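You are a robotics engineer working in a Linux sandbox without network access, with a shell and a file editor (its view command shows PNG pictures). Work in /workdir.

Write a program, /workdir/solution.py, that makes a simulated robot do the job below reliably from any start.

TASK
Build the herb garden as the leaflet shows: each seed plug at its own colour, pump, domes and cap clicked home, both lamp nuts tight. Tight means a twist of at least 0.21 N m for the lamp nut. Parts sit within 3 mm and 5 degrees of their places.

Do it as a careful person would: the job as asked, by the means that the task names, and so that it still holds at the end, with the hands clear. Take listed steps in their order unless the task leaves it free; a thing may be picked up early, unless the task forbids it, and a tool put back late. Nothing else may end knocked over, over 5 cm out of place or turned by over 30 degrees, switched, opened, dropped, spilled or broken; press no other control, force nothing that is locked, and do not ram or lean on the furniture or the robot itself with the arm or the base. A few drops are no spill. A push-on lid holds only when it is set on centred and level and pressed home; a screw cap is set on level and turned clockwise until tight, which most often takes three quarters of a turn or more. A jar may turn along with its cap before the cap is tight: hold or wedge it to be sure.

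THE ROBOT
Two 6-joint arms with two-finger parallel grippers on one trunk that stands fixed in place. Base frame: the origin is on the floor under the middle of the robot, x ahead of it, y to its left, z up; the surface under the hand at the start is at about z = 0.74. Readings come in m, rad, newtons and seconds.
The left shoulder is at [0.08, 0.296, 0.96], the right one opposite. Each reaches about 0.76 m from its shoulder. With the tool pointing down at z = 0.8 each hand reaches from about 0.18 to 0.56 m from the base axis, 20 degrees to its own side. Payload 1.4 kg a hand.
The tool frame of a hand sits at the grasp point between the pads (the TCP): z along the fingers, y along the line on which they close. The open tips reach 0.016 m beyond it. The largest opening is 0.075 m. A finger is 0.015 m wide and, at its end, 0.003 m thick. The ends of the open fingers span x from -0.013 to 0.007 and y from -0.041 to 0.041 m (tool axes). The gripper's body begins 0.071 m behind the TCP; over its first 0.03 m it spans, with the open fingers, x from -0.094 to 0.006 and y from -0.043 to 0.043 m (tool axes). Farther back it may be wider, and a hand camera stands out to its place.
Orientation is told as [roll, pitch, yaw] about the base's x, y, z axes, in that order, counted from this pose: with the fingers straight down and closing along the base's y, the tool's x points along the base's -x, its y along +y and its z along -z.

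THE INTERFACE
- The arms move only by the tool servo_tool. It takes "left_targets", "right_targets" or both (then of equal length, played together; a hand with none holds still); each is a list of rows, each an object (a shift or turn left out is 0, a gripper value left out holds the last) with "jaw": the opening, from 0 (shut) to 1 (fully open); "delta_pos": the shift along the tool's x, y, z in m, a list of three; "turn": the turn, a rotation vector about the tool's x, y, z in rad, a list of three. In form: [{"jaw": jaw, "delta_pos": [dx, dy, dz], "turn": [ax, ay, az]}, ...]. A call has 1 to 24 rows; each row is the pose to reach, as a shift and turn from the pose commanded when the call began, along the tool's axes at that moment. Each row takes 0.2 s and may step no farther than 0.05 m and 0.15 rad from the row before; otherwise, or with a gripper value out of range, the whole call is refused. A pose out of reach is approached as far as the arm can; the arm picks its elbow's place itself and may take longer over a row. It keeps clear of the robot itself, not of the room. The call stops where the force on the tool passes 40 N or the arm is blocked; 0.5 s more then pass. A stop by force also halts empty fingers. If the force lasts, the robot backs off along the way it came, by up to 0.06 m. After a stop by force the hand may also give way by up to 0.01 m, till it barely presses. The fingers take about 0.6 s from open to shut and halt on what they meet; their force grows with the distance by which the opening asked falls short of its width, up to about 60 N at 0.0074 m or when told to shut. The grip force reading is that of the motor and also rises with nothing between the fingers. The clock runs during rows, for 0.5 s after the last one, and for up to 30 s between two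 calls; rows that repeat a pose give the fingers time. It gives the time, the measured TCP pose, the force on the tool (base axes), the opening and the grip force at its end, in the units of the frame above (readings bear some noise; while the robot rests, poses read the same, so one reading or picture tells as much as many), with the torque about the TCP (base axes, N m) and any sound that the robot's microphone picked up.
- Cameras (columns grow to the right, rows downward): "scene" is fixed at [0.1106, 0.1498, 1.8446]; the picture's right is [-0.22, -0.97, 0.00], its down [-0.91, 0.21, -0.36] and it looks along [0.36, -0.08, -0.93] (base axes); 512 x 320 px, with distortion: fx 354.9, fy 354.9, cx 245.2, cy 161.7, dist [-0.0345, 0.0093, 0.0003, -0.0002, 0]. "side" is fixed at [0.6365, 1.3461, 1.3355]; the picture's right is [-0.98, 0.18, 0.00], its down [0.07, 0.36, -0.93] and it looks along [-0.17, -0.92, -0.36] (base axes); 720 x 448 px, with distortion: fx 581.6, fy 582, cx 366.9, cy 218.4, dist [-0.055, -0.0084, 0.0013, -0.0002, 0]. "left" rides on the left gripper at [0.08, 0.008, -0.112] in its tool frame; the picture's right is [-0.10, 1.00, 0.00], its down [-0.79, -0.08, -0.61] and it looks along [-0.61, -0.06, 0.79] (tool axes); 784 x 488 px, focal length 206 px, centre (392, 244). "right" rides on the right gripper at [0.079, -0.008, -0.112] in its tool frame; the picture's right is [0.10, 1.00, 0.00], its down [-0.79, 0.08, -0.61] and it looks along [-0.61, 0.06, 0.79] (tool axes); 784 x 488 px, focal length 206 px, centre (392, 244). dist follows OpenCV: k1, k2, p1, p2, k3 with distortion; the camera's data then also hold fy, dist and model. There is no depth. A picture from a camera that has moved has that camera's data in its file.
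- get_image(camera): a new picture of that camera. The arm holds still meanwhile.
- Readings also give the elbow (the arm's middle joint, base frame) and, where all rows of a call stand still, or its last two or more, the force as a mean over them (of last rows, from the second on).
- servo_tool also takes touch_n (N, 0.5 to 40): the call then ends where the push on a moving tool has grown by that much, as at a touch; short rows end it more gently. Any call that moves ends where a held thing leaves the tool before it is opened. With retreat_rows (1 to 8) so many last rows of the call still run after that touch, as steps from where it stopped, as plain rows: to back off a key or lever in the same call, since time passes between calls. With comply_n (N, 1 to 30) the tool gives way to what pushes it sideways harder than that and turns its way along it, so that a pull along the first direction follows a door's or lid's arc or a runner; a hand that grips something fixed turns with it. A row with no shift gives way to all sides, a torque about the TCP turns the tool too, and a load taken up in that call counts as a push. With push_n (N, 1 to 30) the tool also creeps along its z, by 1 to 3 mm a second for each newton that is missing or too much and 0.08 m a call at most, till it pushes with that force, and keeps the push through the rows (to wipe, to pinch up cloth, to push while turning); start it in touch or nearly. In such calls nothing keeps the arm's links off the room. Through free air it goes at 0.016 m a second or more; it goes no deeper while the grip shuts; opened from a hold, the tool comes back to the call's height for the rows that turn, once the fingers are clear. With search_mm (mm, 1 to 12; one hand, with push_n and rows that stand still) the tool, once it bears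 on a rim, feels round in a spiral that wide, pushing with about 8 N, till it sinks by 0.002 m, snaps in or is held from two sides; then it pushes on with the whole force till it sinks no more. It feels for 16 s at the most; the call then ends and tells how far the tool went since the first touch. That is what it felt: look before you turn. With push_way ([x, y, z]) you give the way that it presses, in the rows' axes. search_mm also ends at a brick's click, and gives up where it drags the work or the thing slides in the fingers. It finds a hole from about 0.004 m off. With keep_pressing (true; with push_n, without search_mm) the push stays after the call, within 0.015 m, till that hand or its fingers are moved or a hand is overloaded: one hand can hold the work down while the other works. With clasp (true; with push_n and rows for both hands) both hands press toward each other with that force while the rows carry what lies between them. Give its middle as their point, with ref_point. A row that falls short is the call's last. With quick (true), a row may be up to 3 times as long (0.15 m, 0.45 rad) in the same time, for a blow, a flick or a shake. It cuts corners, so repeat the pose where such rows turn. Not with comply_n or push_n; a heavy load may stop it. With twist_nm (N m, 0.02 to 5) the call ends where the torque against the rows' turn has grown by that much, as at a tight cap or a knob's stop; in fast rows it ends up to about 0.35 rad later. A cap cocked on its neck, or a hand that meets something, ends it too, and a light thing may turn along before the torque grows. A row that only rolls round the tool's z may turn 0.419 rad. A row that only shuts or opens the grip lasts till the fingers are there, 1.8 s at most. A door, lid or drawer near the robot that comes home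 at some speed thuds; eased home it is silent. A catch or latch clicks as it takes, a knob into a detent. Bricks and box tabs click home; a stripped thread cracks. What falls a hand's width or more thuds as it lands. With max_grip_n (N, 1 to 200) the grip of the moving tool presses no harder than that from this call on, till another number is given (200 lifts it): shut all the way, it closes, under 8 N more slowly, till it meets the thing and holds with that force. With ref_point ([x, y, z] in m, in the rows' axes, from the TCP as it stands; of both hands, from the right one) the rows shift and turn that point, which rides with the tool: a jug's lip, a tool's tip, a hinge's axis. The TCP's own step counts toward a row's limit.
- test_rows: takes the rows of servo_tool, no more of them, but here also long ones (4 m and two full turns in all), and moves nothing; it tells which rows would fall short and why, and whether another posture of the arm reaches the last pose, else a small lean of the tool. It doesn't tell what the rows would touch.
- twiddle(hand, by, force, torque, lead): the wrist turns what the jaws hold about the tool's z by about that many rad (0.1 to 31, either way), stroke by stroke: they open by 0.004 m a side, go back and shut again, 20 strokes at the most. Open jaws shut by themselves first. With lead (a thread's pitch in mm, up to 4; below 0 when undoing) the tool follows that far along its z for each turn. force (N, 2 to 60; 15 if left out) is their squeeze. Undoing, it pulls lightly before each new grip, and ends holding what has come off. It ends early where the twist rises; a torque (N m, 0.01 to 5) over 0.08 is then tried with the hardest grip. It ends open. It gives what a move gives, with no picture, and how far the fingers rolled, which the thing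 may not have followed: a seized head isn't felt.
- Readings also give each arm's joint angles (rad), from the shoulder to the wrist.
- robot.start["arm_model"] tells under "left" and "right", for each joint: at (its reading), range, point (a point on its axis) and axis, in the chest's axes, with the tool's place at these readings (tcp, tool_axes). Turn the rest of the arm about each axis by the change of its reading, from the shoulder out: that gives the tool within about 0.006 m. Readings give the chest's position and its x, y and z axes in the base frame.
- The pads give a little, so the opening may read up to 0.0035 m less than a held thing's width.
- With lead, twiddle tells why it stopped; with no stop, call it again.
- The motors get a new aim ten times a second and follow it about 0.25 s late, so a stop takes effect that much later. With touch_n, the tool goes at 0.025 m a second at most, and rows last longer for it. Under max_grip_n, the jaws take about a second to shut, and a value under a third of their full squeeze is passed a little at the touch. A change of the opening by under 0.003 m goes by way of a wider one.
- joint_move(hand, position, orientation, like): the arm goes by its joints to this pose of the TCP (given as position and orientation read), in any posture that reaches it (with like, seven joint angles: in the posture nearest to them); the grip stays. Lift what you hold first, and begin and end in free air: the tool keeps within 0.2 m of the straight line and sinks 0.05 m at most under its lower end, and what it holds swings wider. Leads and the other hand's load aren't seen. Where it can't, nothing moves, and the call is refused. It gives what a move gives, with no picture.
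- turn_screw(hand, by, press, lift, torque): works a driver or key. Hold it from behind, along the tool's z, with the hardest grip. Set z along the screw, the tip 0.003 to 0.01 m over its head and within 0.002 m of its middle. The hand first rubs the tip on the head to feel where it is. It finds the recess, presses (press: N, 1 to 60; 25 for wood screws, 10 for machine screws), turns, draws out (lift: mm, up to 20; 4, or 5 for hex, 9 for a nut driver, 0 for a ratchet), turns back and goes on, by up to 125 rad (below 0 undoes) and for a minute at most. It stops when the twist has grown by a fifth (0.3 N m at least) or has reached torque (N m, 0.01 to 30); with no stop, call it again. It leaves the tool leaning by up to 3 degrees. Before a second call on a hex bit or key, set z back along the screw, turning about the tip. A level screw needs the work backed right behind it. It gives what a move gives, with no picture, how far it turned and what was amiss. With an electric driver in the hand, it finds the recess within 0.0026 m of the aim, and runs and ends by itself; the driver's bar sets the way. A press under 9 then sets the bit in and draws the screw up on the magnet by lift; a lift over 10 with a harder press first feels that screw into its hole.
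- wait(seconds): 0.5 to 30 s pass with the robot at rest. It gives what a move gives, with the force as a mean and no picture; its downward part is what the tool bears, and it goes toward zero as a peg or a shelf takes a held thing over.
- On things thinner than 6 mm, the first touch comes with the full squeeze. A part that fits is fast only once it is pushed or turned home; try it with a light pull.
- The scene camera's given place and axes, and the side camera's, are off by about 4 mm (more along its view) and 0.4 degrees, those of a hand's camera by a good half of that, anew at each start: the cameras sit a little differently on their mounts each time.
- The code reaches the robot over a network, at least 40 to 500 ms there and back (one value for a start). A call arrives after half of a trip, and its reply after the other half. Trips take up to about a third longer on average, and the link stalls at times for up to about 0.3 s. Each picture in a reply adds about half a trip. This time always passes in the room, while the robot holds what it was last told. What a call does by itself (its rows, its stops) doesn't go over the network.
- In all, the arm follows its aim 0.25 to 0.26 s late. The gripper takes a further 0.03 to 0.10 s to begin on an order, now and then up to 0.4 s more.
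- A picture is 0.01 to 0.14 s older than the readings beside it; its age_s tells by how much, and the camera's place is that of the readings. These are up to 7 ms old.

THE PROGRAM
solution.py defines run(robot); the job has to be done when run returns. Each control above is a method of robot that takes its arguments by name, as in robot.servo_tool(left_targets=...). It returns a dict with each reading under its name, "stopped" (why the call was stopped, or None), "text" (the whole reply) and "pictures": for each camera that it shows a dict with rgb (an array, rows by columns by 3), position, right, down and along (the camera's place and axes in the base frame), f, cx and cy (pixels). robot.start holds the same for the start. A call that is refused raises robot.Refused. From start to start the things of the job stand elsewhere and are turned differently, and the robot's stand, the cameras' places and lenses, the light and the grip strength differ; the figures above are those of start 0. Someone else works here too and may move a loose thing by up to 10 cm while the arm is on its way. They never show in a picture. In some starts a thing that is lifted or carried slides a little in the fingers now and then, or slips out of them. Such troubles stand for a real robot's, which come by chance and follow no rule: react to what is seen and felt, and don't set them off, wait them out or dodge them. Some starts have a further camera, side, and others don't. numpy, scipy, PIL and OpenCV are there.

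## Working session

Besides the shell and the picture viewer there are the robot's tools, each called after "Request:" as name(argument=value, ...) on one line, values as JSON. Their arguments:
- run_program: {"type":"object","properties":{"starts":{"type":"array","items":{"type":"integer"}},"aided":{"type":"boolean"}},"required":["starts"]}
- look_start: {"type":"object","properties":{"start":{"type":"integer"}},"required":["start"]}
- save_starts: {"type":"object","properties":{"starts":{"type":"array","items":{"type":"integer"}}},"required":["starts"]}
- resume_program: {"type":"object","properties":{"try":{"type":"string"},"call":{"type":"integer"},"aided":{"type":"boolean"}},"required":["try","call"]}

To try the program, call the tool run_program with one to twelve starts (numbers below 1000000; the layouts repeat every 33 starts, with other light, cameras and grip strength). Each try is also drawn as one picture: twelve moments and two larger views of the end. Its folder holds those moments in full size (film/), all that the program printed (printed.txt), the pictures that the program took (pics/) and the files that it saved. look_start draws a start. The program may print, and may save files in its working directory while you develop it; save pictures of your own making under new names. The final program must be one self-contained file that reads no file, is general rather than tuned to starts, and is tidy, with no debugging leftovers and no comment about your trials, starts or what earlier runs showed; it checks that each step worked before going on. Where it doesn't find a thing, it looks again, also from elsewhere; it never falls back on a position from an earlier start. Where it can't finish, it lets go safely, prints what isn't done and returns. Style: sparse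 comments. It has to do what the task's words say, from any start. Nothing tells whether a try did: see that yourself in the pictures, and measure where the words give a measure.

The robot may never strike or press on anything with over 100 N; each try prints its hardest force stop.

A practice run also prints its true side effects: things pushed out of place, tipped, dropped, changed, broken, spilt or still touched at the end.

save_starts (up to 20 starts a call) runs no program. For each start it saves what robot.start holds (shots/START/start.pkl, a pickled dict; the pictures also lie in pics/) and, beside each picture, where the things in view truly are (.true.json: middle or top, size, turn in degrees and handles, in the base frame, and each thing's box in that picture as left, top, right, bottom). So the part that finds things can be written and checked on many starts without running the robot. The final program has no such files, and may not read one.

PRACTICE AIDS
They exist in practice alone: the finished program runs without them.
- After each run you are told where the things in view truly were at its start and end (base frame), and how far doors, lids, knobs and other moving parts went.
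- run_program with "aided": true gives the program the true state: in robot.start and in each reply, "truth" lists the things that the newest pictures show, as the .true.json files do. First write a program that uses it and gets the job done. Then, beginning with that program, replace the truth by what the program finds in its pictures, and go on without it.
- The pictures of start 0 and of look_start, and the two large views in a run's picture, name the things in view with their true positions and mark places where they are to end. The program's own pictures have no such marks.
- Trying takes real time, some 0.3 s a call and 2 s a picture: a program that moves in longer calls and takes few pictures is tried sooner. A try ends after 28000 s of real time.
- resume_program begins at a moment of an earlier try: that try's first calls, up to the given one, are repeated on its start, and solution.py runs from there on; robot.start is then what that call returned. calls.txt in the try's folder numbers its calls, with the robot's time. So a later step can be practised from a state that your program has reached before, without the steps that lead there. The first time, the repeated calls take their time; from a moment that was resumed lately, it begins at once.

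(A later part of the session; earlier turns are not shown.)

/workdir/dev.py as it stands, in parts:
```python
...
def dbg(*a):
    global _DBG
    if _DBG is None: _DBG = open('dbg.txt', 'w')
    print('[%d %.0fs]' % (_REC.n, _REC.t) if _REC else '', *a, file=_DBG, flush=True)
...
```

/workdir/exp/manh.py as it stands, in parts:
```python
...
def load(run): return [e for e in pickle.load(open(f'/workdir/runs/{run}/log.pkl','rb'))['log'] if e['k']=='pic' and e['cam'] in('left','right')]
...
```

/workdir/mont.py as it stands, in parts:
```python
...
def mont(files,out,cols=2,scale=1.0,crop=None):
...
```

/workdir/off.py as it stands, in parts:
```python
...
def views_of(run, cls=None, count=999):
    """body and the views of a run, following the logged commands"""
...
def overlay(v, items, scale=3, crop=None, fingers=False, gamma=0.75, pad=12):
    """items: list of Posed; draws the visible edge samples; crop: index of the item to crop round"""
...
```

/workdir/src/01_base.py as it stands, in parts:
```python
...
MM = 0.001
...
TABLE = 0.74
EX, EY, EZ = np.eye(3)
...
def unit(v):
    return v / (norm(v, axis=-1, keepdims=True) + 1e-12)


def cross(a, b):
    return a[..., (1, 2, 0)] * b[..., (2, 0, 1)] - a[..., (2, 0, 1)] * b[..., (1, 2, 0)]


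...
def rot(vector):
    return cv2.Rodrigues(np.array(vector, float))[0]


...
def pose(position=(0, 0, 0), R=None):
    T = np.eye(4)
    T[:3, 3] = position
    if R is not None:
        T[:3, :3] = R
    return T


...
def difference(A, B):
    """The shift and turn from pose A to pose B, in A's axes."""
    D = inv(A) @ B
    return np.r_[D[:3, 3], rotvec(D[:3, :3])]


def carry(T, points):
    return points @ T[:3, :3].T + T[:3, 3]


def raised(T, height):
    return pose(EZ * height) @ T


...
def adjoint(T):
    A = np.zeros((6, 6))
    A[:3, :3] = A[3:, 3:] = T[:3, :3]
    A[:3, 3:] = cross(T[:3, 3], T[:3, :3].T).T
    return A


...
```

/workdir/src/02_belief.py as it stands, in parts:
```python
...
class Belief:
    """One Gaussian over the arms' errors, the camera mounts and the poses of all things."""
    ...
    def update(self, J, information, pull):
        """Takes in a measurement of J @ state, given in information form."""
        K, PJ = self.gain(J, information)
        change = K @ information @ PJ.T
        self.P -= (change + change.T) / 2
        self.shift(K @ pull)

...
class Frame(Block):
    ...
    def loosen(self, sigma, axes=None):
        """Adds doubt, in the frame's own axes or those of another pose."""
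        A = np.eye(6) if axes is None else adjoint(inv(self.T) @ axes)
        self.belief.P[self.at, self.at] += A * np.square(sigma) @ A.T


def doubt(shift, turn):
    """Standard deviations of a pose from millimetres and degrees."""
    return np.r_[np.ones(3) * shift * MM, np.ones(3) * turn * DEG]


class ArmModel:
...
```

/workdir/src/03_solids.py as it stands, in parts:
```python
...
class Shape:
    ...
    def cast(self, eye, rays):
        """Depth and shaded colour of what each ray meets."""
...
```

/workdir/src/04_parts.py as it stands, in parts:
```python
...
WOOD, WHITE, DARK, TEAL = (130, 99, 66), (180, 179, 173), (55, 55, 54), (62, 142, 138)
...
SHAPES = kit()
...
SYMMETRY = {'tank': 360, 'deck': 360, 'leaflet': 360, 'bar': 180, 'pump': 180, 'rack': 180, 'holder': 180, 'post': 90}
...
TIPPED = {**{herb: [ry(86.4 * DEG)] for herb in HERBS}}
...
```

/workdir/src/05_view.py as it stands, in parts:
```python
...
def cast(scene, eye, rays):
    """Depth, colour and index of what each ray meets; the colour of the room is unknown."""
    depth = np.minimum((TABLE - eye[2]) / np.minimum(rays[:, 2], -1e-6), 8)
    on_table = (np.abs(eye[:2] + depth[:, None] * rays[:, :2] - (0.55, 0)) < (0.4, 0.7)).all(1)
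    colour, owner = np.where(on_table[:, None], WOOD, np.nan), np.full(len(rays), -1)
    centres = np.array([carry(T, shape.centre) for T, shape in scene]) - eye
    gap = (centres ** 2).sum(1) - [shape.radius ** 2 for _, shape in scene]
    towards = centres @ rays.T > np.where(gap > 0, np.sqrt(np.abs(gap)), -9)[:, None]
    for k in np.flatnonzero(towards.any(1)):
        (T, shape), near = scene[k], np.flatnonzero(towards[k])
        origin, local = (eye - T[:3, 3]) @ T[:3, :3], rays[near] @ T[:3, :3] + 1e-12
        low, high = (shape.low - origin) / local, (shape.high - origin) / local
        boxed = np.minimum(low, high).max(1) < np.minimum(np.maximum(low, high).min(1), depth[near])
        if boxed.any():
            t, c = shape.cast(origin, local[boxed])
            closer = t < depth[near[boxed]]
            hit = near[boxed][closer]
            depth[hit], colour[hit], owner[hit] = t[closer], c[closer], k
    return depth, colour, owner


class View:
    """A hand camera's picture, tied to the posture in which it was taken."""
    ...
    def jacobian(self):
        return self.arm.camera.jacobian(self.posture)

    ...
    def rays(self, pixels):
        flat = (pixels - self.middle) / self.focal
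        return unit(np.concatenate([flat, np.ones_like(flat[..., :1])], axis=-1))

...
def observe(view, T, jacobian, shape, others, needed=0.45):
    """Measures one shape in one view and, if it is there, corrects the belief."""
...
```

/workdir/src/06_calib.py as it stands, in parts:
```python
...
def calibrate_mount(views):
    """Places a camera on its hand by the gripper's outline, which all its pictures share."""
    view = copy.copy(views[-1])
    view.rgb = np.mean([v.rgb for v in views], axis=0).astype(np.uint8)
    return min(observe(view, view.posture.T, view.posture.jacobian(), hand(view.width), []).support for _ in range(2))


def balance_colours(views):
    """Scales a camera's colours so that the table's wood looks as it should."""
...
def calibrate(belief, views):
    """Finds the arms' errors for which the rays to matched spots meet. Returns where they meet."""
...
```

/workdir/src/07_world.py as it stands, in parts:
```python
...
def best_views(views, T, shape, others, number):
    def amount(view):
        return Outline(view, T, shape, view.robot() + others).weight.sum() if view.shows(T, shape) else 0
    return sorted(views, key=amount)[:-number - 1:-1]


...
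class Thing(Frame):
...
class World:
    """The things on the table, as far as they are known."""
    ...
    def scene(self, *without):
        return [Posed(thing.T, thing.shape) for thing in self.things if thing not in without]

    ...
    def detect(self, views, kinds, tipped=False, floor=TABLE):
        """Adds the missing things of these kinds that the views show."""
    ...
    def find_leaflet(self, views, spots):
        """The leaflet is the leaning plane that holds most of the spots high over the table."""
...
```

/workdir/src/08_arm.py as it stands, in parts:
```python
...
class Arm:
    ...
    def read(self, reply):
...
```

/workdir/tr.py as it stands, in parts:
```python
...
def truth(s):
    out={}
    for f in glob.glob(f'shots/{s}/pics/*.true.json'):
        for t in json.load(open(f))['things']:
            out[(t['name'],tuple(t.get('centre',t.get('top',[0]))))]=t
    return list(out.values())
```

```bash
cd /workdir && cat src/07_world.py src/08_arm.py
```

```text
# ---------------------------------------------------------------- finding things

def tint(rgb):
    total = rgb[..., 0] + rgb[..., 1] + rgb[..., 2] + 20
    return np.log(total), (rgb[..., 0] - rgb[..., 1]) / total, (rgb[..., 1] - rgb[..., 2]) / total


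def resemblance(rgb, colour):
    """1 where the colours agree and about 0 for the table's wood."""
    seen, wanted, wood = tint(rgb), tint(np.float32(colour)), tint(np.float32(WOOD))
    hue = (seen[1] - wanted[1]) ** 2 + (seen[2] - wanted[2]) ** 2
    gap = (wood[1] - wanted[1]) ** 2 + (wood[2] - wanted[2]) ** 2
    return np.exp(-hue / np.maximum(0.32 * gap, 0.006) - (seen[0] - wanted[0]) ** 2 / 0.32)


def hollows(view):
    light = tint(np.float32(view.rgb))[0]
    return np.clip(4 * (cv2.blur(light, (31, 31)) - light), 0, 1)


def uprights(view):
    """How much each pixel looks like part of a vertical edge."""
    smooth, up = cv2.GaussianBlur(np.float32(view.rgb), (0, 0), 0.8), view.T[2, :3]
    rows, columns = np.indices(smooth.shape[:2])
    along = np.float32(unit(up[:2] * view.focal - (np.dstack([columns, rows]) - view.middle) * up[2]))
    gx, gy = cv2.Sobel(smooth, -1, 1, 0), cv2.Sobel(smooth, -1, 0, 1)
    x, y = along[..., :1], along[..., 1:]
    return np.clip((norm(gx * y - gy * x, axis=2) - 2 * norm(gx * x + gy * y, axis=2)) / 60, 0, 1)


class Slices:
    """Level maps of the table, each the mean of what the views show at one height."""

    CORNER, EXTENT = np.array([0.16, -0.72]), np.array([0.76, 1.44])

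    def __init__(self, views, screens, cell):
        self.views, self.screens, self.cell = views, screens, cell
        self.size = tuple(int(n) for n in self.EXTENT / cell)

    def at(self, height, cue):
        total, count = np.zeros((2, *self.size[::-1]), np.float32)
        for view in self.views:
            C, eye = inv(view.T) @ pose((*self.CORNER, height)), view.T[:3, 3]
            H = view.lens @ (C[:3, (0, 1, 3)] * (self.cell, self.cell, 1))
            warp = functools.partial(cv2.warpPerspective, M=H, dsize=self.size,
                                     flags=cv2.INTER_LINEAR | cv2.WARP_INVERSE_MAP)
            seen = warp(np.uint8(~view.hidden))
            seen &= np.add.outer(H[2, 1] * np.arange(self.size[1]), H[2, 0] * np.arange(self.size[0])) > -H[2, 2]
            for T, shape in self.screens:
                corners = carry(T, shape.corners)
                if height + 5 * MM < corners[:, 2].max() < eye[2] - 0.02:
                    stretch = (eye[2] - height) / (eye[2] - np.maximum(corners[:, 2:], height))
                    shadow = (eye[:2] + (corners[:, :2] - eye[:2]) * stretch - self.CORNER) / self.cell
                    cv2.fillConvexPoly(seen, cv2.convexHull(np.int32(shadow.round())), 0)
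            total += seen * (warp(cue(view)) if callable(cue) else resemblance(warp(view.rgb) * view.arm.balance, cue))
            count += seen
        return total / (count + 0.5)

    def candidates(self, kind, rest, floor, number):
        """Poses at which a part's marks stand out most."""
        shape, upright = SHAPES[kind], tilt_of(rest) < 0.1
        if kind == 'rack':
            marks = [(shape.high[2], hollows, shape.solids[0].pockets)]
        elif kind == 'post' and upright:
            marks = [(level, uprights, [s.body]) for level, s in zip((0.12, 0.165), shape.solids)]
        else:
            level = LEVELS[kind] * MM if upright else carry(rest, shape.centre)[2]
            marks = [(level, colour, [s.body for s in shape.solids if s.colour == colour])
                     for colour in dict.fromkeys(s.colour for s in shape.solids)]
        period = SYMMETRY.get(kind, 1) if abs(rest[2, 2]) > 0.99 else 360
        yaws = np.arange(0, period * DEG, 2.5 * self.cell / shape.radius)
        half = int((shape.radius + 0.015) / self.cell)
        y, x = np.mgrid[-half:half + 1, -half:half + 1] * self.cell
        scores = np.zeros((len(yaws), *self.size[::-1]), np.float32)
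        for level, cue, pieces in marks:
            points = carry(inv(rest), np.c_[x.ravel(), y.ravel(), np.full(x.size, level)])
            gap = np.min([piece.distance(points) for piece in pieces], axis=0).reshape(x.shape)
            inside, around = gap < 0.5 * MM, (gap > 4 * MM) & (gap < 14 * MM)
            if inside.any():
                picture = self.at(floor + level, cue)
                kernel = np.float32(inside / inside.sum() - around / around.sum())
                for score, yaw in zip(scores, yaws):
                    turned = cv2.warpAffine(kernel, cv2.getRotationMatrix2D((half, half), -yaw / DEG, 1), kernel.shape)
                    score += cv2.filter2D(picture, -1, turned)
        best, found = scores.max(0), []
        while len(found) < number and best.max() > 0.1:
            row, column = np.unravel_index(best.argmax(), best.shape)
            place = self.CORNER + np.array([column, row]) * self.cell
            found.append(pose((*place, floor), rz(yaws[scores[:, row, column].argmax()])) @ rest)
            dbg2(kind, place, best.max())
            cv2.circle(best, (int(column), int(row)), int(0.022 / self.cell), 0, -1)
        return found


LEVELS = {'tank': 69, 'bar': 15.8, 'deck': 4.6, 'basket': 37, 'dome': 24, 'cap': 15, 'nut': 10, 'pump': 24,
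          **dict.fromkeys(HERBS, 54)}


def best_views(views, T, shape, others, number):
    def amount(view):
        return Outline(view, T, shape, view.robot() + others).weight.sum() if view.shows(T, shape) else 0
    return sorted(views, key=amount)[:-number - 1:-1]


def likeness(views, T, shape, others, solids=None):
    """How well the views show a shape's own colours where it would be seen."""
    corners = np.vstack([s.body.corners for s in solids or shape.solids])
    points = carry(T, corners.min(0) + np.ptp(corners, axis=0) * (0.5 + 0.45 * np.tanh(DRAWS[:120, :3])))
    marks = [0]
    for view in views:
        eye, pixels = view.T[:3, 3], view.pixels(carry(inv(view.T), points))
        _, colour, owner = cast([Posed(T, shape)] + view.robot() + others, eye, unit(points - eye))
        seen = (owner == 0) & view.contains(pixels)
        marks.extend(np.nan_to_num(resemblance(view.colours(pixels[None])[0], colour)[seen], nan=0.8))
    return np.mean(marks)


class Thing(Frame):
    def __init__(self, belief, kind, T, sigma):
        super().__init__(belief, T, sigma)
        self.kind, self.shape = kind, SHAPES[kind]

    @property
    def middle(self):
        return carry(self.T, self.shape.centre)


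class World:
    """The things on the table, as far as they are known."""

    def __init__(self, belief):
        self.belief = belief
        self.things = []

    def all(self, *kinds):
        return [thing for thing in self.things if thing.kind in kinds]

    def scene(self, *without):
        return [Posed(thing.T, thing.shape) for thing in self.things if thing not in without]

    def missing(self, kind):
        return COUNTS.get(kind, 1) - len(self.all(kind))

    def observe(self, view, thing):
        return observe(view, thing.T, thing.jacobian(), thing.shape, self.scene(thing))

    def add(self, kind, T, views):
        thing = Thing(self.belief, kind, T, 0)
        thing.loosen(doubt((2, 2, 0.2), (1, 1, 4) if kind == 'post' else (0, 0, 0.15 / thing.shape.radius)),
                     pose(thing.middle))
        for view in best_views(views, T, thing.shape, self.scene(), 10 if thing.shape.radius > 0.1 else 4):
            self.observe(view, thing)
        self.things.append(thing)

    def floor_under(self, T, shape, *without):
        """The height of whatever bears a part at this pose."""
        foot = np.r_[carry(T, shape.centre)[:2], carry(T, shape.corners)[:, 2].min() + 9 * MM]
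        return foot[2] - cast(self.scene(*without), foot, -EZ[None])[0][0] if self.things else TABLE

    def judge(self, kind, T, views):
        """Refines a candidate and tells how well it explains the views."""
        shape, others = SHAPES[kind], self.scene()
        views = best_views(views, T, shape, others, 5)
        A = adjoint(inv(T) @ pose(carry(T, shape.centre)))
        turn = (1.5, 1.5, 10) if kind == 'post' else (0, 0, 0.3 / shape.radius)
        if kind not in SYMMETRY and abs(T[2, 2]) > 0.99:
            turn = 0
        match = fit(views, T, shape, A * doubt((3, 3, 3), np.array(turn)) ** 2 @ A.T, others)
        alike = likeness(views, match.T, shape, others)
        dbg2('   ', kind, match.T[:3, 3], 'support %.2f alike %.2f amount %d' % (match.support, alike, match.amount))
        return match.support * alike * match.amount / (match.amount + 5), match.T

    def overlaps(self, T, shape):
        points = carry(T, shape.centre + 0.6 * (shape.corners - shape.centre))
        return any((other.distance(carry(inv(at), points)) < 0).mean() > 0.3 for at, other in self.scene())

    def detect(self, views, kinds, tipped=False, floor=TABLE):
        """Adds the missing things of these kinds that the views show."""
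        screens = [Posed(t.T, t.shape) for t in self.all('tank', 'leaflet')]
        judged = []
        for kind in filter(self.missing, kinds):
            slices = Slices(views, screens, (5 if SHAPES[kind].radius > 0.1 else 2.5) * MM)
            for R in TIPPED.get(kind, []) if tipped else [np.eye(3)]:
                for T in slices.candidates(kind, resting(kind, R), floor, self.missing(kind) + 2):
                    judged.append((*self.judge(kind, T, views), kind))
        for score, T, kind in sorted(judged, key=lambda entry: -entry[0]):
            shape = SHAPES[kind]
            if score > 0.36 and self.missing(kind) and not self.overlaps(T, shape):
                if kind == 'tank':
                    T = T @ pose(R=rz(np.pi * (T[0, 1] < 0)))
                    T = T @ pose(R=rz(np.pi * (likeness(views, T, shape, [], shape.solids[-1:]) < 0.2)))
                level = floor if kind == 'post' or shape.radius > 0.1 else self.floor_under(T, shape)
                self.add(kind, raised(T, level - carry(T, shape.corners)[:, 2].min()), views)
                dbg('found', kind, T[:3, 3], '%.2f' % score)

    def find_leaflet(self, views, spots):
        """The leaflet is the leaning plane that holds most of the spots high over the table."""
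        shape = SHAPES['leaflet']
        spots = spots[(np.abs(spots - (0.85, 0, 0.9)) < (0.2, 0.45, 0.07)).all(1)]
        feet = [(spots @ rz(yaw)) - np.outer(spots[:, 2] - TABLE, EX * 189 / 233) for yaw in np.arange(-20, 21) * DEG]
        k = np.argmin([np.median(np.abs(f[:, 0] - np.median(f[:, 0]))) for f in feet])
        x = np.median(feet[k][:, 0])
        y = np.percentile(feet[k][np.abs(feet[k][:, 0] - x) < 0.01, 1], (1, 99)).mean()
        T = pose(R=rz((k - 20) * DEG)) @ pose((x, y, TABLE))
        match = fit(views, T, shape, np.diag(doubt((5, 15, 2), (0, 1, 1)) ** 2), self.scene())
        dbg('leaflet', T[:3, 3], difference(T, match.T), match.support)
        self.things.append(Thing(self.belief, 'leaflet', match.T, 0))

    def survey(self, views, spots):
        self.detect(views, ('tank', 'bar', 'deck'))
        if self.missing('leaflet'):
            self.find_leaflet(views, spots)
        self.detect(views, ['rack'])
        self.detect(views, ['post'], floor=TABLE + 8 * MM)
        if self.missing('holder') and not self.missing('post'):
            a, b = (post.T[:2, 3] for post in self.all('post'))
            self.add('holder', pose((*(a + b) / 2, TABLE), rz(np.arctan2(*(b - a)[::-1]))), views)
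        for tipped in (False, True):
            self.detect(views, ['basket', 'dome', 'cap', 'nut', 'pump', *HERBS], tipped)
# ---------------------------------------------------------------- arms

class Arm:
    """One arm: what it was told, what it reads and where its hand truly is."""

    FRICTION = np.array([5, 18, 13.5, 11, 11.5, 11]) * 0.001

    def __init__(self, robot, belief, side):
        self.side, self.sign = side, SIDES[side]
        self.model = ArmModel(belief, side)
        self.posture = self.held = None
        self.balance = np.ones(3, np.float32)
        self.aim = self.angles(robot.start)
        self.read(robot.start)
        picture = robot.get_image(camera=side)['pictures'][side]
        lens = pose(picture['position'], rot(rotvec(np.c_[picture['right'], picture['down'], picture['along']])))
        self.camera = Frame(belief, inv(shoulder(side) @ forward(self.q)) @ lens, doubt((1.6, 2, 3), 0.22), self)

    def angles(self, reply):
        """The joint readings, made finer by the tool's position, which is told with more digits."""
        q, s = reply[self.side + '_joint angles'], self.sign
        q = np.array([-s * q[0], q[1], q[3], q[4], s * (q[5] - np.pi / 2), s * q[6]])
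        miss = reply[self.side + '_position'] - (shoulder(self.side) @ forward(q))[:3, 3]
        return q + 0.3 * np.linalg.pinv(levers(q)[:3]) @ miss

    def read(self, reply):
        self.q = self.angles(reply)
        self.width = reply[self.side + '_width']
        self.force = np.array(reply.get(self.side + '_mean force', reply[self.side + '_contact_force']))
        self.torque = np.array(reply[self.side + '_wrist_torque'])
        if not self.posture or (self.q != self.posture.q).any():
            drive = np.clip((self.aim - self.q) / (0.7 * self.FRICTION), -1, 1)
            drive[4] = np.clip(drive[4] - self.model.weight(self.q)[4] / 0.06, -1, 1)
            self.posture = Posture(self.model, self.q, drive, self.posture)

    @property
    def T(self):
        return self.posture.T

    def jacobian(self):
        return self.posture.jacobian()

    def predict(self, q):
        return self.model.base.T @ forward(q + self.model.error(q) + self.posture.value)

    def solve(self, T):
        """The readings at which the hand truly has this pose, or None."""
        true = inverse(inv(self.model.base.T) @ T)
        if true is None:
            return None
        q = true - self.model.error(true - self.model.offset.value) - self.posture.value
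        return q if joint_margin(q) >= 0 else None

    def rows(self, aims, width=None):
        start = forward(self.aim)
        jaw = {} if width is None else {'jaw': float(np.clip(width / 0.075, 0, 1))}
        steps = [difference(start, forward(q)) for q in aims]
        return [dict(delta_pos=step[:3].tolist(), turn=step[3:].tolist(), **jaw) for step in steps]


def sweep(start, end, shift=0.04, turn=0.12):
    """Joint angles from start to end, in steps that a row allows."""
    for n in itertools.count(1):
        way = np.linspace(start, end, n + 1)
        poses = [forward(q) for q in way]
        steps = np.array([difference(a, b) for a, b in zip(poses, poses[1:])])
        if norm(steps[:, :3], axis=1).max() <= shift and norm(steps[:, 3:], axis=1).max() <= turn:
            return list(way[1:])


class Body:
    """Both arms and the calls that drive them."""

    def __init__(self, robot):
        self.robot = robot
        self.belief = Belief()
        self.arms = self.left, self.right = [Arm(robot, self.belief, side) for side in SIDES]

    def play(self, ways, width=None, **options):
        count = max(len(way) for way in ways.values())
        ways = {arm: list(way) + [way[-1]] * (count - len(way)) for arm, way in ways.items()}
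        for first in range(0, count, 24):
            part = {arm: way[first:first + 24] for arm, way in ways.items()}
            targets = {arm.side + '_targets': arm.rows(way, width) for arm, way in part.items()}
            reply = self.robot.servo_tool(**targets, **options)
            for arm, way in part.items():
                arm.aim = arm.angles(reply) if reply['stopped'] else way[-1]
            for arm in self.arms:
                arm.read(reply)
            if reply['stopped']:
                break
        return reply

    def picture(self, arm):
        return View(arm, self.robot.get_image(camera=arm.side)['pictures'][arm.side])
```

```bash
cd /workdir && cat build.py dev.py off.py exp/common.py exp/e2.py exp/det.py
```

```text
"""build.py [experiment.py | final]: concatenates src into solution.py"""
import glob, sys, re
def source(): return '\n\n'.join(open(f).read() for f in sorted(glob.glob('/workdir/src/[0-9]*.py')))
if __name__ == '__main__':
    s = source(); a = sys.argv[1:]
    if a == ['final']: s = ''.join(l for l in s.splitlines(True) if not re.match(r'\s*dbg\w*\(', l))
    else: s += open('/workdir/dev.py').read() + ''.join(open(f).read() for f in a)
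    compile(s, 'solution.py', 'exec'); open('/workdir/solution.py', 'w').write(s); print(s.count('\n'), 'lines')


# ---- development harness
import pickle, time, sys, traceback
np.set_printoptions(precision=4, suppress=True, linewidth=170)
class Recorder:
    def __init__(s, robot):
        s._r = robot; s.start = robot.start; s.Refused = robot.Refused; s._f = open('log.pkl', 'wb'); s.n = 0; s.t = 0
        s._put('start', {}, robot.start)
    def _put(s, name, kw, r):
        r = dict(r); r['pictures'] = {k: {a: b for a, b in v.items() if a != 'rgb'} for k, v in (r.get('pictures') or {}).items()}
        s.t = r.get('time_s', s.t)
        pickle.dump((name, kw, r), s._f); s._f.flush()
    def __getattr__(s, name):
        f = getattr(s._r, name)
        def call(**kw):
            r = f(**kw); s.n += 1; s._put(name, kw, r); return r
        return call
_REC = None
_DBG = None
def dbg(*a):
    global _DBG
    if _DBG is None: _DBG = open('dbg.txt', 'w')
    print('[%d %.0fs]' % (_REC.n, _REC.t) if _REC else '', *a, file=_DBG, flush=True)
def dbg2(*a): pass
_run = globals().get('run')
def run(robot):
    global _REC
    _REC = Recorder(robot)
    try: (globals().get('main') or _run)(_REC)
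    except Exception: dbg(traceback.format_exc()); print(traceback.format_exc()[-700:])
    dbg('cpu', time.process_time())
"""offline helpers: loads src, replays logs"""
import glob, pickle, sys, time
for _f in sorted(glob.glob('/workdir/src/[0-9]*.py')): exec(compile(open(_f).read(), _f, 'exec'))
np.set_printoptions(precision=4, suppress=True, linewidth=170)
from mont import mont
def dbg(*a): print(*a)
def readlog(run):
    f = open(f'/workdir/runs/{run}/log.pkl', 'rb'); L = []
    while True:
        try: L.append(pickle.load(f))
        except EOFError: return L
class Replay:
    class Refused(Exception): pass
    def __init__(s, run):
        s.L = readlog(run); s.start = s.L[0][2]; s.n = 0; s.run = run
        k = [i for i, e in enumerate(s.L) if e[0] == 'get_image']
        fs = sorted(glob.glob(f'/workdir/runs/{run}/pics/*.png'), key=lambda f: int(f.split('/')[-1].split('_')[0]))
        s.files = dict(zip(k, fs[-len(k):]))
    def __getattr__(s, name):
        def call(**kw):
            s.n += 1; nm, k, r = s.L[s.n]; assert nm == name, (s.n, nm, name)
            for v in r['pictures'].values(): v['rgb'] = cv2.imread(s.files[s.n])[..., ::-1]
            return r
        return call
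def views_of(run, cls=None, count=999):
    """body and the views of a run, following the logged commands"""
    R = Replay(run); B = (cls or Body)(R); V = []
    while R.n + 1 < len(R.L) and len(V) < count:
        name, kw, r = R.L[R.n + 1]
        if name == 'get_image':
            if kw['camera'] in SIDES: V.append(B.picture(getattr(B, kw['camera']))); V[-1].others = {a: (a.posture, a.width) for a in B.arms}; V[-1].n = R.n
            else: R.n += 1
            continue
        R.n += 1
        for a in B.arms:
            rows = kw.get(a.side + '_targets')
            if r['stopped']: a.aim = a.angles(r)
            elif rows: a.aim = inverse(forward(a.aim) @ small(np.r_[rows[-1]['delta_pos'], rows[-1]['turn']]))
            a.read(r)
    return B, V
def ortho(v, F, w, h, s=0.0002, grid=0.01, gamma=0.6):
    """picture on the xy plane of pose F (x right, y down)"""
    a, b = np.meshgrid(np.arange(-w / 2, w / 2, s), np.arange(-h / 2, h / 2, s))
    im = cv2.remap(v.rgb[..., ::-1], v.pixels(carry(inv(v.T) @ F, np.dstack([a, b, 0 * a]))).astype(np.float32), None, cv2.INTER_CUBIC)
    im = (255 * (im / 255.) ** gamma).astype(np.uint8)
    for x in np.arange(-30, 31) * grid:
        for y in np.arange(-30, 31) * grid: cv2.circle(im, (int((x + w / 2) / s), int((y + h / 2) / s)), 3 if x == y == 0 else 1, (0, 0, 255), -1)
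    return im
def overlay(v, items, scale=3, crop=None, fingers=False, gamma=0.75, pad=12):
    """items: list of Posed; draws the visible edge samples; crop: index of the item to crop round"""
    scene = list(items) + v.robot(); pts = []
    for k, p in enumerate(scene[:len(items) + 2 * fingers]):
        o = Outline(v, p.T, p.shape, scene[:k] + scene[k + 1:])
        if len(o.samples):
            st, pl = o.peaks(p.T, 3); pts += list(zip(o.project(p.T)[1], (st * np.exp(-(pl / 1.2) ** 2 / 2)).max(1), o.weight))
    x0, y0, x1, y1 = 0, 0, 784, 488
    if isinstance(crop, int):
        p = items[crop]; uv = v.pixels(carry(inv(v.T) @ p.T, np.vstack([s.body.corners for s in p.shape.solids])))
        c = (uv.min(0) + uv.max(0)) / 2; r = min(np.ptp(uv, axis=0).max() / 2 + pad, 300); x0, y0, x1, y1 = *(c - r), *(c + r); scale = scale / (2 * r) if scale > 50 else scale
    elif crop: x0, y0, x1, y1 = crop
    M = np.array([[-scale, 0, x1 * scale], [0, -scale, y1 * scale]], float)
    im = cv2.warpAffine(v.rgb[..., ::-1], M, (int((x1 - x0) * scale), int((y1 - y0) * scale)), flags=cv2.INTER_CUBIC); im = (255 * (im / 255.) ** gamma).astype(np.uint8)
    for uv, s, w in pts:
        cv2.circle(im, tuple((16 * (M @ [*uv, 1])).astype(int).tolist()), 20 if w > 0.5 else 12, (0, 255, 0) if s > 0.4 else (0, 0, 255), -1, cv2.LINE_AA, 4)
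    return im
def old_views(runs):
    D = [pickle.load(open(f'/workdir/runs/{r}/log.pkl', 'rb')) for r in runs]
    class F:
        start = D[0]['start']
        def get_image(s, camera): return s.start
    B = Body(F()); V = []
    for d in D:
        for e in d['log']:
            if e['k'] == 'pic' and e['cam'] == e['side']:
                a = getattr(B, e['side']); a.aim = e['cu']; u = e['u']; s = a.sign; n = a.side
                a.read({n + '_joint angles': [-s * u[0], u[1], 0, u[2], u[3], s * u[4] + np.pi / 2, s * u[5]], n + '_position': e['p'], n + '_width': e['w'], n + '_contact_force': 0, n + '_wrist_torque': 0})
                V.append(View(a, e['pic']))
    return B, V
def true_things(layout):
    from tr import truth
    out = []
    for t in sorted(truth(layout % 33), key=lambda t: -t['size'][0]):
        w = t['name'].split(); out.append((w[0] if w[-1] == 'plug' else w[-1], pose((*t['centre'][:2], t['foot_top_z'][0]), rz(t['yaw'] * DEG)), t))
    return out
def dbg2(*a): pass
def tool_(p, yaw, lean, roll=0): return pose(p, rz(yaw * DEG) @ ry(-lean * DEG) @ rx(roll * DEG) @ DOWN)
def goto_(B, a, T, hold=2, **k):
    q = a.solve(T)
    if q is None: print('no', T[:3, 3]); return
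    return B.play({a: sweep(a.aim, q) + [q] * hold}, **k)
SURVEY = np.array([(0.0, 0.12, 1.27, 1.48, 0.0, 0.0), (0.68, 0.47, 1.07, 1.46, -0.28, -0.9), (0.4, 0.7, 0.72, 1.36, -0.12, -0.9),
                   (-0.15, 0.7, 0.72, 1.36, -0.22, 0.41), (-0.71, 0.72, 0.73, 1.21, 0.25, -0.4), (-0.61, 0.41, 1.23, 1.4, 0.1, 0.9), (0.06, 0.16, 1.54, 1.06, 0.0, 0.0)])
def mirrored(q, arm): return q * [arm.sign, 1, 1, 1, arm.sign, arm.sign]
def survey(B):
    V = []
    for ks in zip((0, 1, 2, 3, 4, 5, 6), (0, 5, 4, 3, 2, 1, 6)):
        ways = {a: sweep(a.aim, mirrored(SURVEY[k], a)) for a, k in zip(B.arms, ks)}
        B.play({a: w + w[-1:] * 2 for a, w in ways.items()})
        V += [B.picture(a) for a in B.arms]
    return V
def main(robot):
    B = Body(robot); survey(B); L, R = B.arms
    B.play({a: sweep(a.aim, np.array([0, 0.1, 1.2, 0.7, 0, 0])) for a in B.arms})
    for w in (0.045, 0.02, 0.075):
        B.play({a: [a.aim] * 4 for a in B.arms}, width=w); [B.picture(a) for a in B.arms]
    rng = np.random.default_rng(int(robot.start['left_position'][0] * 1e4)); F = Arm.FRICTION; S = np.array([1, 1, -1, 1, -1, 1]); out = []
    for k in range(20):
        Q = {}
        for a in B.arms:
            while Q.get(a) is None: Q[a] = a.solve(tool_((rng.uniform(0.35, 0.5), a.sign * rng.uniform(0.15, 0.4), 1.0), rng.uniform(-40, 40), rng.uniform(5, 30)))
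        m = k % 5; W = {a: sweep(a.aim, Q[a], 0.03, 0.1) for a in B.arms}
        for a, w in W.items():
            q = Q[a]; s = np.sign(q - a.q)
            if m == 0: w += [q] * 3
            if m == 1: W[a] = sweep(a.aim, q - 0.01 * s, 0.03, 0.1) + [q, q + 0.5 * F * s, q + F * s, q + F * s]
            if m == 2: w += [q] + [q + S * F * A * (-1) ** i for i, A in enumerate(np.linspace(2.8, 1.0, 10))] + [q]
            if m == 3: w += [q + S * F * A * (-1) ** i for i, A in enumerate(np.linspace(1.9, 0.9, 7)) for _ in (0, 1)] + [q]
            if m == 4: w += [q] * 2
        try: B.play(W)
        except robot.Refused as e: dbg(e); continue
        out += [(k, m, 0, a.side, Q[a], a.aim, a.q, a.force, a.torque) for a in B.arms]
        for it in range(1, 6):
            W = {}
            for a in B.arms:
                e = Q[a] - a.q; s = np.sign(e) * (np.abs(e) > 0.0012)
                if m == 0: W[a] = [a.aim]
                elif m == 4: W[a] = [Q[a] + F * s * (0.6 + 0.12 * it)] * 2
                else: W[a] = [np.where((a.aim - a.q) * s > 0.7 * F, a.aim + e, Q[a] + 0.9 * F * s)]
            B.play(W); out += [(k, m, it, a.side, Q[a], a.aim, a.q, a.force, a.torque) for a in B.arms]
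            if m == 0: break
    pickle.dump(out, open('out.pkl', 'wb'))
import sys;sys.path.insert(0,'/workdir')
import off
from off import *
log=[];off.dbg=lambda *a:log.append(a)
if '-v' in sys.argv: off.dbg2=print;sys.argv.remove('-v')
ims=[]
for run in sys.argv[1:]:
    B,V=views_of(run,count=14);t0=time.process_time()
    for a in B.arms: own=[v for v in V if v.arm is a];balance_colours(own);calibrate_mount(own)
    spots=calibrate(B.belief,V);t1=time.process_time();W=World(B.belief);log.clear();W.survey(V,spots)
    print(run,len(spots),'t %.1f %.1f'%(t1-t0,time.process_time()-t1),'missing',[k for k in SHAPES if W.missing(k)],' '.join(l[1][:4]+l[3][1:] for l in log if l[0]=='found'))
    print(*[l for l in log if l[0]=='leaflet'][0])
    P=[];Q=[];N=[]
    for k,T,t in true_things(int(run.split('start')[1])):
        c=W.all(k)
        if c: f=min(c,key=lambda f:norm(f.middle-t['centre']));P.append(f.middle);Q.append(t['centre']);N.append((k,wrap(yaw_of(f.T)/DEG-t['yaw'],SYMMETRY[k]) if k in SYMMETRY else 0))
    P=np.array(P);Q=np.array(Q);A=cv2.estimateAffinePartial2D(P[:,:2]*1000,Q[:,:2]*1000)[0];E=np.c_[P[:,:2]*1000@A[:,:2].T+A[:,2],P[:,2]*1000]-Q*1000
    print('  scale %.4f'%np.hypot(*A[0,:2]),'rms',np.median(abs(E),0).round(1),[(k,e.round(1).tolist(),round(y)) for (k,y),e in zip(N,E) if norm(e)>2 or abs(y)>2])
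    ims.append(overlay(V[1],W.scene(),1.6,(100,0,700,320)))
mont(ims[:6],'v/a.png',2)
```

View /workdir/start0/pics/000_scene.png

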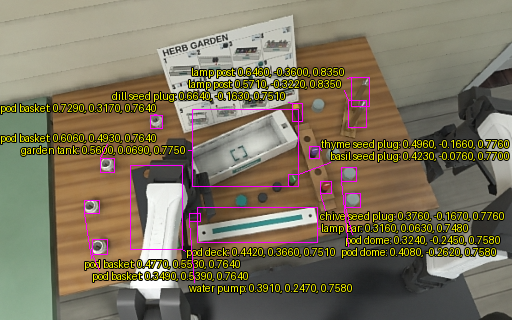

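View /workdir/start0/pics/000_side.png

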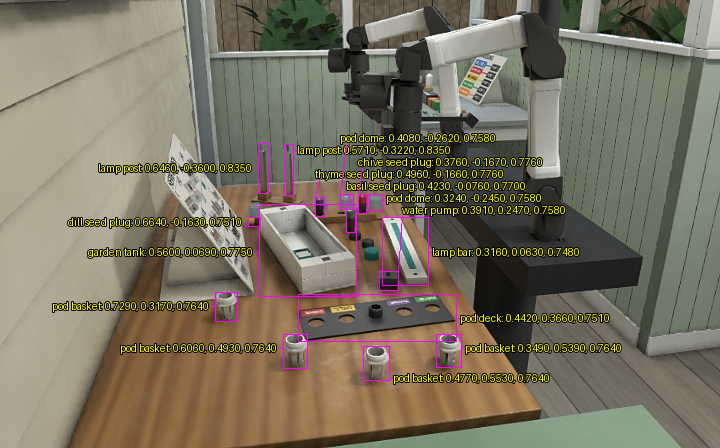

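```bash
cd /workdir && cat tr.py mont.py; ls runs; ls runs/013_start0 runs/013_start0/pics | head -50; python -c "
from tr import truth
for t in truth(0): print(t)
" | cut -c1-330
```

```text
import json,glob,pickle,numpy as np
def truth(s):
    out={}
    for f in glob.glob(f'shots/{s}/pics/*.true.json'):
        for t in json.load(open(f))['things']:
            out[(t['name'],tuple(t.get('centre',t.get('top',[0]))))]=t
    return list(out.values())
import sys,cv2,numpy as np
def mont(files,out,cols=2,scale=1.0,crop=None):
    ims=[]
    for f in files:
        im=cv2.imread(f) if isinstance(f,str) else f
        if crop: im=im[crop[1]:crop[3],crop[0]:crop[2]]
        im=cv2.resize(im,None,fx=scale,fy=scale,interpolation=cv2.INTER_CUBIC if scale>1 else cv2.INTER_AREA)
        ims.append(im)
    h=max(i.shape[0] for i in ims);w=max(i.shape[1] for i in ims)
    rows=(len(ims)+cols-1)//cols
    M=np.zeros((rows*h,cols*w,3),np.uint8)
    for k,i in enumerate(ims):
        M[k//cols*h:k//cols*h+i.shape[0],k%cols*w:k%cols*w+i.shape[1]]=i
    cv2.imwrite(out,M)
003_start4
004_start0
005_start0
005_start10
005_start4
006_start0
006_start10
006_start4
008_start10
009_start10
010_start17
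011_start17
012_start10
012_start4
013_start0
013_start1
013_start21
013_start3
013_start8
runs/013_start0:
calls.txt
dbg.txt
film
film.png
log.pkl
out.pkl
pics
printed.txt
solution.py

runs/013_start0/pics:
000_left.json
000_left.png
000_right.json
000_right.png
000_scene.json
000_scene.png
000_side.json
000_side.png
001_left.json
001_left.png
002_right.json
002_right.png
004_left.json
004_left.png
005_right.json
005_right.png
007_left.json
007_left.png
008_right.json
008_right.png
011_left.json
011_left.png
012_right.json
012_right.png
015_left.json
015_left.png
016_right.json
016_right.png
018_left.json
018_left.png
019_right.json
019_right.png
022_left.json
022_left.png
023_right.json
023_right.png
025_left.json
025_left.png
{'name': 'garden tank', 'centre': [0.56, 0.069, 0.775], 'size': [0.368, 0.12, 0.07], 'yaw': -77.0, 'tilt': 0, 'foot_top_z': [0.74, 0.81], 'box': [232, 221, 415, 304]}
{'name': 'pod deck', 'centre': [0.442, 0.366, 0.751], 'size': [0.292, 0.106, 0.023], 'yaw': 3.0, 'tilt': 0, 'foot_top_z': [0.74, 0.763], 'box': [434, 113, 508, 263]}
{'name': 'pod basket', 'centre': [0.606, 0.493, 0.764], 'size': [0.042, 0.04, 0.049], 'yaw': 143.0, 'tilt': 0, 'foot_top_z': [0.74, 0.789], 'box': [505, 257, 526, 277]}
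{'name': 'basil seed plug', 'centre': [0.423, -0.076, 0.77], 'size': [0.024, 0.024, 0.06], 'yaw': 12.0, 'tilt': 0, 'foot_top_z': [0.74, 0.8], 'box': [214, 214, 244, 241]}
{'name': 'pod basket', 'centre': [0.477, 0.553, 0.764], 'size': [0.042, 0.04, 0.049], 'yaw': 85.0, 'tilt': 0, 'foot_top_z': [0.74, 0.789], 'box': [549, 208, 582, 234]}
{'name': 'thyme seed plug', 'centre': [0.496, -0.166, 0.776], 'size': [0.024, 0.024, 0.06], 'yaw': -90.0, 'tilt': 0, 'foot_top_z': [0.746, 0.806], 'box': [192, 251, 220, 274]}
{'name': 'pod basket', 'centre': [0.729, 0.317, 0.764], 'size': [0.042, 0.04, 0.049], 'yaw': -17.0, 'tilt': 0, 'foot_top_z': [0.74, 0.789], 'box': [429, 294, 439, 303]}
{'name': 'dill seed plug', 'centre': [0.664, -0.163, 0.751], 'size': [0.024, 0.024, 0.06], 'yaw': 77.0, 'tilt': 86, 'foot_top_z': [0.734, 0.768]}
{'name': 'pod basket', 'centre': [0.349, 0.539, 0.764], 'size': [0.042, 0.04, 0.049], 'yaw': 40.0, 'tilt': 0, 'foot_top_z': [0.74, 0.789], 'box': [571, 136, 617, 166]}
{'name': 'chive seed plug', 'centre': [0.376, -0.167, 0.776], 'size': [0.024, 0.024, 0.06], 'yaw': -90.0, 'tilt': 0, 'foot_top_z': [0.746, 0.806], 'box': [139, 200, 179, 226]}
{'name': 'lamp bar', 'centre': [0.316, 0.063, 0.748], 'size': [0.368, 0.048, 0.016], 'yaw': -94.0, 'tilt': 0, 'foot_top_z': [0.74, 0.756], 'box': [153, 133, 398, 176]}
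{'name': 'lamp post', 'centre': [0.571, -0.322, 0.835], 'size': [0.016, 0.016, 0.175], 'yaw': -117.0, 'tilt': 0, 'foot_top_z': [0.748, 0.923], 'box': [99, 283, 175, 353]}
{'name': 'lamp post', 'centre': [0.646, -0.36, 0.835], 'size': [0.016, 0.016, 0.175], 'yaw': -117.0, 'tilt': 0, 'foot_top_z': [0.748, 0.923], 'box': [119, 302, 183, 369]}
{'name': 'water pump', 'centre': [0.391, 0.247, 0.758], 'size': [0.04, 0.032, 0.036], 'yaw': 167.0, 'tilt': 0, 'foot_top_z': [0.74, 0.776], 'box': [390, 176, 412, 205]}
{'name': 'pod dome', 'centre': [0.324, -0.245, 0.758], 'size': [0.04, 0.04, 0.037], 'yaw': 64.0, 'tilt': 0, 'foot_top_z': [0.74, 0.777], 'box': [77, 166, 128, 196]}
{'name': 'pod dome', 'centre': [0.408, -0.262, 0.758], 'size': [0.04, 0.04, 0.037], 'yaw': -93.0, 'tilt': 0, 'foot_top_z': [0.74, 0.777], 'box': [118, 211, 158, 237]}
```

```bash
cd /workdir && python - <<'EOF'
import re
def sub(f,a,b):
    s=open(f).read(); assert s.count(a)==1,(f,a,s.count(a)); open(f,'w').write(s.replace(a,b))
open('ed.py','w').write('''def sub(f, a, b):
    import glob
    f = glob.glob(f'/workdir/src/{f}*')[0] if f[0].isdigit() else f
    s = open(f).read(); assert s.count(a) == 1, (f, a, s.count(a)); open(f, 'w').write(s.replace(a, b))
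def between(f, a, b, new):
    """replaces from the start of a up to (not including) b; b=None: to the end"""
    import glob
    f = glob.glob(f'/workdir/src/{f}*')[0] if f[0].isdigit() else f
    s = open(f).read(); assert s.count(a) == 1, (f, a, s.count(a)); i = s.index(a); j = s.index(b, i + 1) if b else len(s)
    open(f, 'w').write(s[:i] + new + s[j:])
''')
from ed import *
sub('02','''        self.belief.P[self.at, self.at] += A * np.square(sigma) @ A.T
''','''        self.belief.P[self.at, self.at] += A * np.square(sigma) @ A.T

    def pin(self, T, sigma, axes, anchor=None):
        """Takes in that the frame lies at a pose which is fixed to the room or to an anchor."""
        J = adjoint(inv(axes)) @ (self.jacobian() - (anchor.jacobian() if anchor else 0))
        information = np.diag(sigma ** -2)
        self.belief.update(J, information, information @ difference(axes, T @ inv(self.T) @ axes))
''')
between('05','    depth = np.minimum((TABLE','    centres = np.array','''    table = np.minimum((TABLE - eye[2]) / np.minimum(rays[:, 2], -1e-6), 8)
    on_table = (np.abs(eye[:2] + table[:, None] * rays[:, :2] - (0.55, 0)) < (0.4, 0.7)).all(1)
    depth, colour, owner = np.full(len(rays), 8.0), np.where(on_table[:, None], WOOD, np.nan), np.full(len(rays), -1)
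''')
sub('05','centres = np.array([carry(T, shape.centre) for T, shape in scene]) - eye','centres = np.reshape([carry(T, shape.centre) for T, shape in scene], (-1, 3)) - eye')
sub('05','''    return depth, colour, owner


class View''','''    return np.where(owner < 0, table, depth), colour, owner


class View''')
between('07','    def add(self','    def judge','''    def add(self, kind, T, views):
        thing = Thing(self.belief, kind, T, doubt(2, (1, 1, 4 * (kind in SYMMETRY))))
        for view in best_views(views, T, thing.shape, self.scene(), 10 if thing.shape.radius > 0.1 else 4):
            self.observe(view, thing)
        self.things.append(thing)
        return thing

    def floor_under(self, thing):
        """The height of whatever bears a part."""
        foot = np.r_[thing.middle[:2], carry(thing.T, thing.shape.corners)[:, 2].min() + 9 * MM]
        return foot[2] - cast(self.scene(thing), foot, -EZ[None])[0][0]

    def ground(self, thing, floor):
        """Takes in that a part rests on a level floor."""
        T = levelled(thing.kind, thing.T)
        T = raised(T, floor - carry(T, thing.shape.corners)[:, 2].min())
        thing.pin(T, doubt((FREE, FREE, 0.3), (0.05, 0.05, FREE)), pose(thing.middle))

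''')
sub('07','''        turn = (1.5, 1.5, 10) if kind == 'post' else (0, 0, 0.3 / shape.radius)''','''        turn = (1.5, 1.5, 10) if kind == 'post' else (0.3, 0.3, 0.3 / shape.radius)''')
sub('07','doubt((3, 3, 3), np.array(turn))','doubt((3, 3, 2 if others else 6), turn)')
between('07',"                level = floor if","                dbg('found'","""                thing = self.add(kind, T, views)
                self.ground(thing, floor if kind == 'post' or shape.radius > 0.1 else self.floor_under(thing))
""")
sub('07',"""        self.detect(views, ('tank', 'bar', 'deck'))
""","""        self.detect(views, ['tank'])
        self.detect(views, ['bar', 'deck'])
""")
sub('02','''def doubt(shift''','''FREE = 1e6


def doubt(shift''')
open('src/04_parts.py','a').write('''

def levelled(kind, T):
    """The nearest pose in which a part lies still on a level floor."""
    ups = [R[2] for R in [np.eye(3)] + TIPPED.get(kind, [])]
    if kind not in SYMMETRY:
        ups = [np.r_[unit(T[2, :2]) * norm(up[:2]), up[2]] for up in ups]
    up = max(ups, key=lambda up: up @ T[2, :3])
    middle = pose(carry(T, SHAPES[kind].centre))
    return middle @ pose(R=rot(cross(T[:3, :3] @ up, EZ))) @ inv(middle) @ T
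''')
EOF
python exp/det.py 012_start4 012_start10 013_start{0,1,3,8,21} 2>&1 | cut -c1-330
```

```text
012_start4 3661 t 9.8 6.5 missing ['post', 'holder'] tank.73 bar.79 deck.70 rack.49 post.44 dome.87 dome.83 dome.76 dome.74 nut.66 cap.66 pump.64 dill.62 nut.61 bask.61 thym.57 bask.54 bask.49 basi.49 chiv.48 bask.48
leaflet [ 0.6393 -0.0453  0.74  ] [ 0.0125 -0.0258 -0.013  -0.     -0.0659  0.0578] 0.5398283566157575
  scale 0.9952 rms [0.4 0.4 0.6] [('post', [296.2, 246.6, 0.4], -7), ('post', [212.2, 236.6, 0.4], -7)]
012_start10 3363 t 8.2 6.5 missing [] tank.77 bar.70 deck.66 rack.49 post.48 post.47 dome.87 dome.84 dome.81 dome.77 pump.65 nut.64 nut.63 basi.62 chiv.62 thym.61 bask.60 bask.59 bask.58 bask.57 dill.53 cap.53
leaflet [0.7046 0.0727 0.74  ] [ 0.0127 -0.0027 -0.0165 -0.     -0.083   0.0074] 0.7101246846146435
  scale 0.9974 rms [0.5 0.4 0.6] [('post', [-230.5, -157.7, 0.6], -9), ('post', [-313.5, -146.7, 0.6], -9)]
013_start0 2032 t 9.0 7.5 missing ['post', 'holder'] tank.39 bar.79 deck.71 rack.57 post.41 dome.86 dome.85 dome.84 dome.84 cap.71 pump.71 thym.69 nut.65 basi.65 bask.64 nut.62 bask.62 chiv.60 bask.56 bask.51 dill.46
leaflet [0.6699 0.0265 0.74  ] [ 0.0069 -0.0078 -0.0179  0.     -0.0926 -0.0055] 0.6069419073407053
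  scale 0.9978 rms [0.5 0.5 0.5] [('tank', [-13.1, -2.9, -0.5], 180), ('post', [207.9, 152.9, 0.5], 27), ('post', [132.9, 190.9, 0.5], 27)]
013_start1 2176 t 8.7 7.0 missing ['post', 'holder'] tank.73 bar.88 deck.70 rack.57 post.40 dome.83 dome.81 dome.79 cap.69 nut.65 nut.65 pump.63 basi.63 dill.61 bask.60 bask.56 bask.56 dome.54 chiv.54 bask.49 thym.60
leaflet [0.6987 0.0291 0.74  ] [ 0.0054 -0.0032 -0.0133 -0.     -0.0722 -0.0066] 0.5991078623085627
  scale 0.9987 rms [0.3 0.4 0.6] [('post', [267.0, 296.9, 0.1], -20), ('post', [184.0, 284.9, 0.1], -20)]
013_start3 2145 t 8.4 7.3 missing ['post', 'holder'] tank.71 bar.78 deck.67 rack.61 post.38 dome.85 dome.83 dome.79 dome.76 pump.69 cap.66 bask.62 thym.59 bask.59 bask.57 basi.55 chiv.54 bask.54 nut.51 nut.49 dill.51
leaflet [0.6728 0.0836 0.74  ] [ 0.0114 -0.0097 -0.0135 -0.     -0.0653 -0.0163] 0.6900428481523488
  scale 1.0008 rms [0.3 0.4 0.3] [('post', [339.0, 285.4, 0.1], 12), ('post', [259.0, 310.4, 0.1], 12)]
013_start8 3151 t 8.6 7.3 missing [] tank.73 bar.76 deck.68 rack.57 post.42 post.38 dome.86 dome.83 dome.67 pump.64 dill.64 dome.63 nut.63 cap.63 thym.60 bask.59 bask.58 basi.57 bask.52 nut.50 bask.42 chiv.62
leaflet [0.6236 0.0017 0.74  ] [ 0.0044 -0.0061 -0.0131  0.     -0.0591  0.0015] 0.6061836261536019
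  scale 0.9994 rms [0.2 0.4 0.7] [('post', [384.5, 220.3, 1.2], 5), ('post', [306.5, 187.3, 1.2], 5)]
013_start21 3341 t 8.6 7.5 missing [] tank.74 bar.83 deck.70 rack.56 post.41 post.37 dome.90 dome.90 dome.87 dome.73 pump.71 thym.68 nut.66 nut.66 cap.65 bask.60 bask.58 bask.56 chiv.53 bask.52 basi.36 dill.55
leaflet [ 0.6313 -0.0317  0.74  ] [ 0.0088 -0.0025 -0.013   0.     -0.0452 -0.0027] 0.6005048231485839
  scale 0.9968 rms [0.4 0.5 0.6] [('post', [336.1, 254.5, 0.6], 6), ('post', [253.1, 242.5, 0.6], 6)]
```

```bash
cd /workdir
cat > exp/cache.py <<'EOF'
"""calibrated surveys, pickled"""
import sys;sys.path.insert(0,'/workdir')
import off, os
from off import *
def surveyed(run):
    f=f'/workdir/cache/{run}.pkl'
    if os.path.exists(f): return pickle.load(open(f,'rb'))
    B,V=views_of(run,count=14)
    for a in B.arms: own=[v for v in V if v.arm is a];balance_colours(own);calibrate_mount(own)
    spots=calibrate(B.belief,V);B.robot=None
    pickle.dump((B,V,spots),open(f,'wb'));return B,V,spots
EOF
cat >> off.py <<'EOF'
exec(open('/workdir/devpickle.py').read())
EOF
cat > devpickle.py <<'EOF'
Belief.__getstate__ = lambda s: dict(s.__dict__, blocks=dict(s.blocks))
Belief.__setstate__ = lambda s, d: s.__dict__.update(d, blocks=weakref.WeakValueDictionary(d['blocks']))
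EOF
mkdir -p cache; python - <<'EOF'
from ed import *
between('exp/det.py','    B,V=views_of',';W=World','    B,V,spots=surveyed(run);t0=t1=time.process_time()')
sub('exp/det.py','from off import *\n','from off import *\nfrom cache import surveyed\n')
EOF
python exp/det.py -v 013_start0 2>&1 | cut -c1-200 | head -12; cat > /tmp/a.py <<'EOF'
import sys;sys.path[:0]=['/workdir','/workdir/exp']
from off import *
from cache import surveyed
import off
ims=[]
for run in ['013_start0','012_start4']:
    B,V,spots=surveyed(run);W=World(B.belief);W.detect(V,['tank']);W.find_leaflet(V,spots)
    for k in (1,6): ims.append(overlay(V[k],W.scene(),1.5,(100,0,700,300)))
mont(ims,'v/a.png',2)
EOF
python /tmp/a.py
```

```text
tank [0.55 0.06] 0.3547024
tank [0.545 0.08 ] 0.32107782
tank [0.53  0.065] 0.29385975
    tank [0.5491 0.0628 0.7331] support 0.47 alike 0.82 amount 1373
    tank [0.5482 0.0747 0.7403] support 0.31 alike 0.82 amount 1568
    tank [0.531  0.0618 0.7335] support 0.24 alike 0.69 amount 1725
bar [0.32  0.065] 1.0259312
bar [0.315 0.045] 0.9696715
bar [0.32 0.09] 0.950992
    bar [0.318  0.0611 0.7405] support 0.93 alike 0.85 amount 2161
    bar [0.317  0.0442 0.7403] support 0.76 alike 0.81 amount 2178
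    bar [0.32   0.091  0.7407] support 0.74 alike 0.79 amount 2172
found tank [0.5491 0.0628 0.7331] 0.39
leaflet [0.6699 0.0265 0.74  ] [ 0.0066 -0.0076 -0.0125  0.     -0.0525 -0.0081] 0.5619912094850269
found tank [ 0.5363 -0.0783  0.735 ] 0.73
leaflet [ 0.6393 -0.0453  0.74  ] [ 0.0127 -0.0248 -0.0111  0.     -0.0475  0.0444] 0.50959645393306
```

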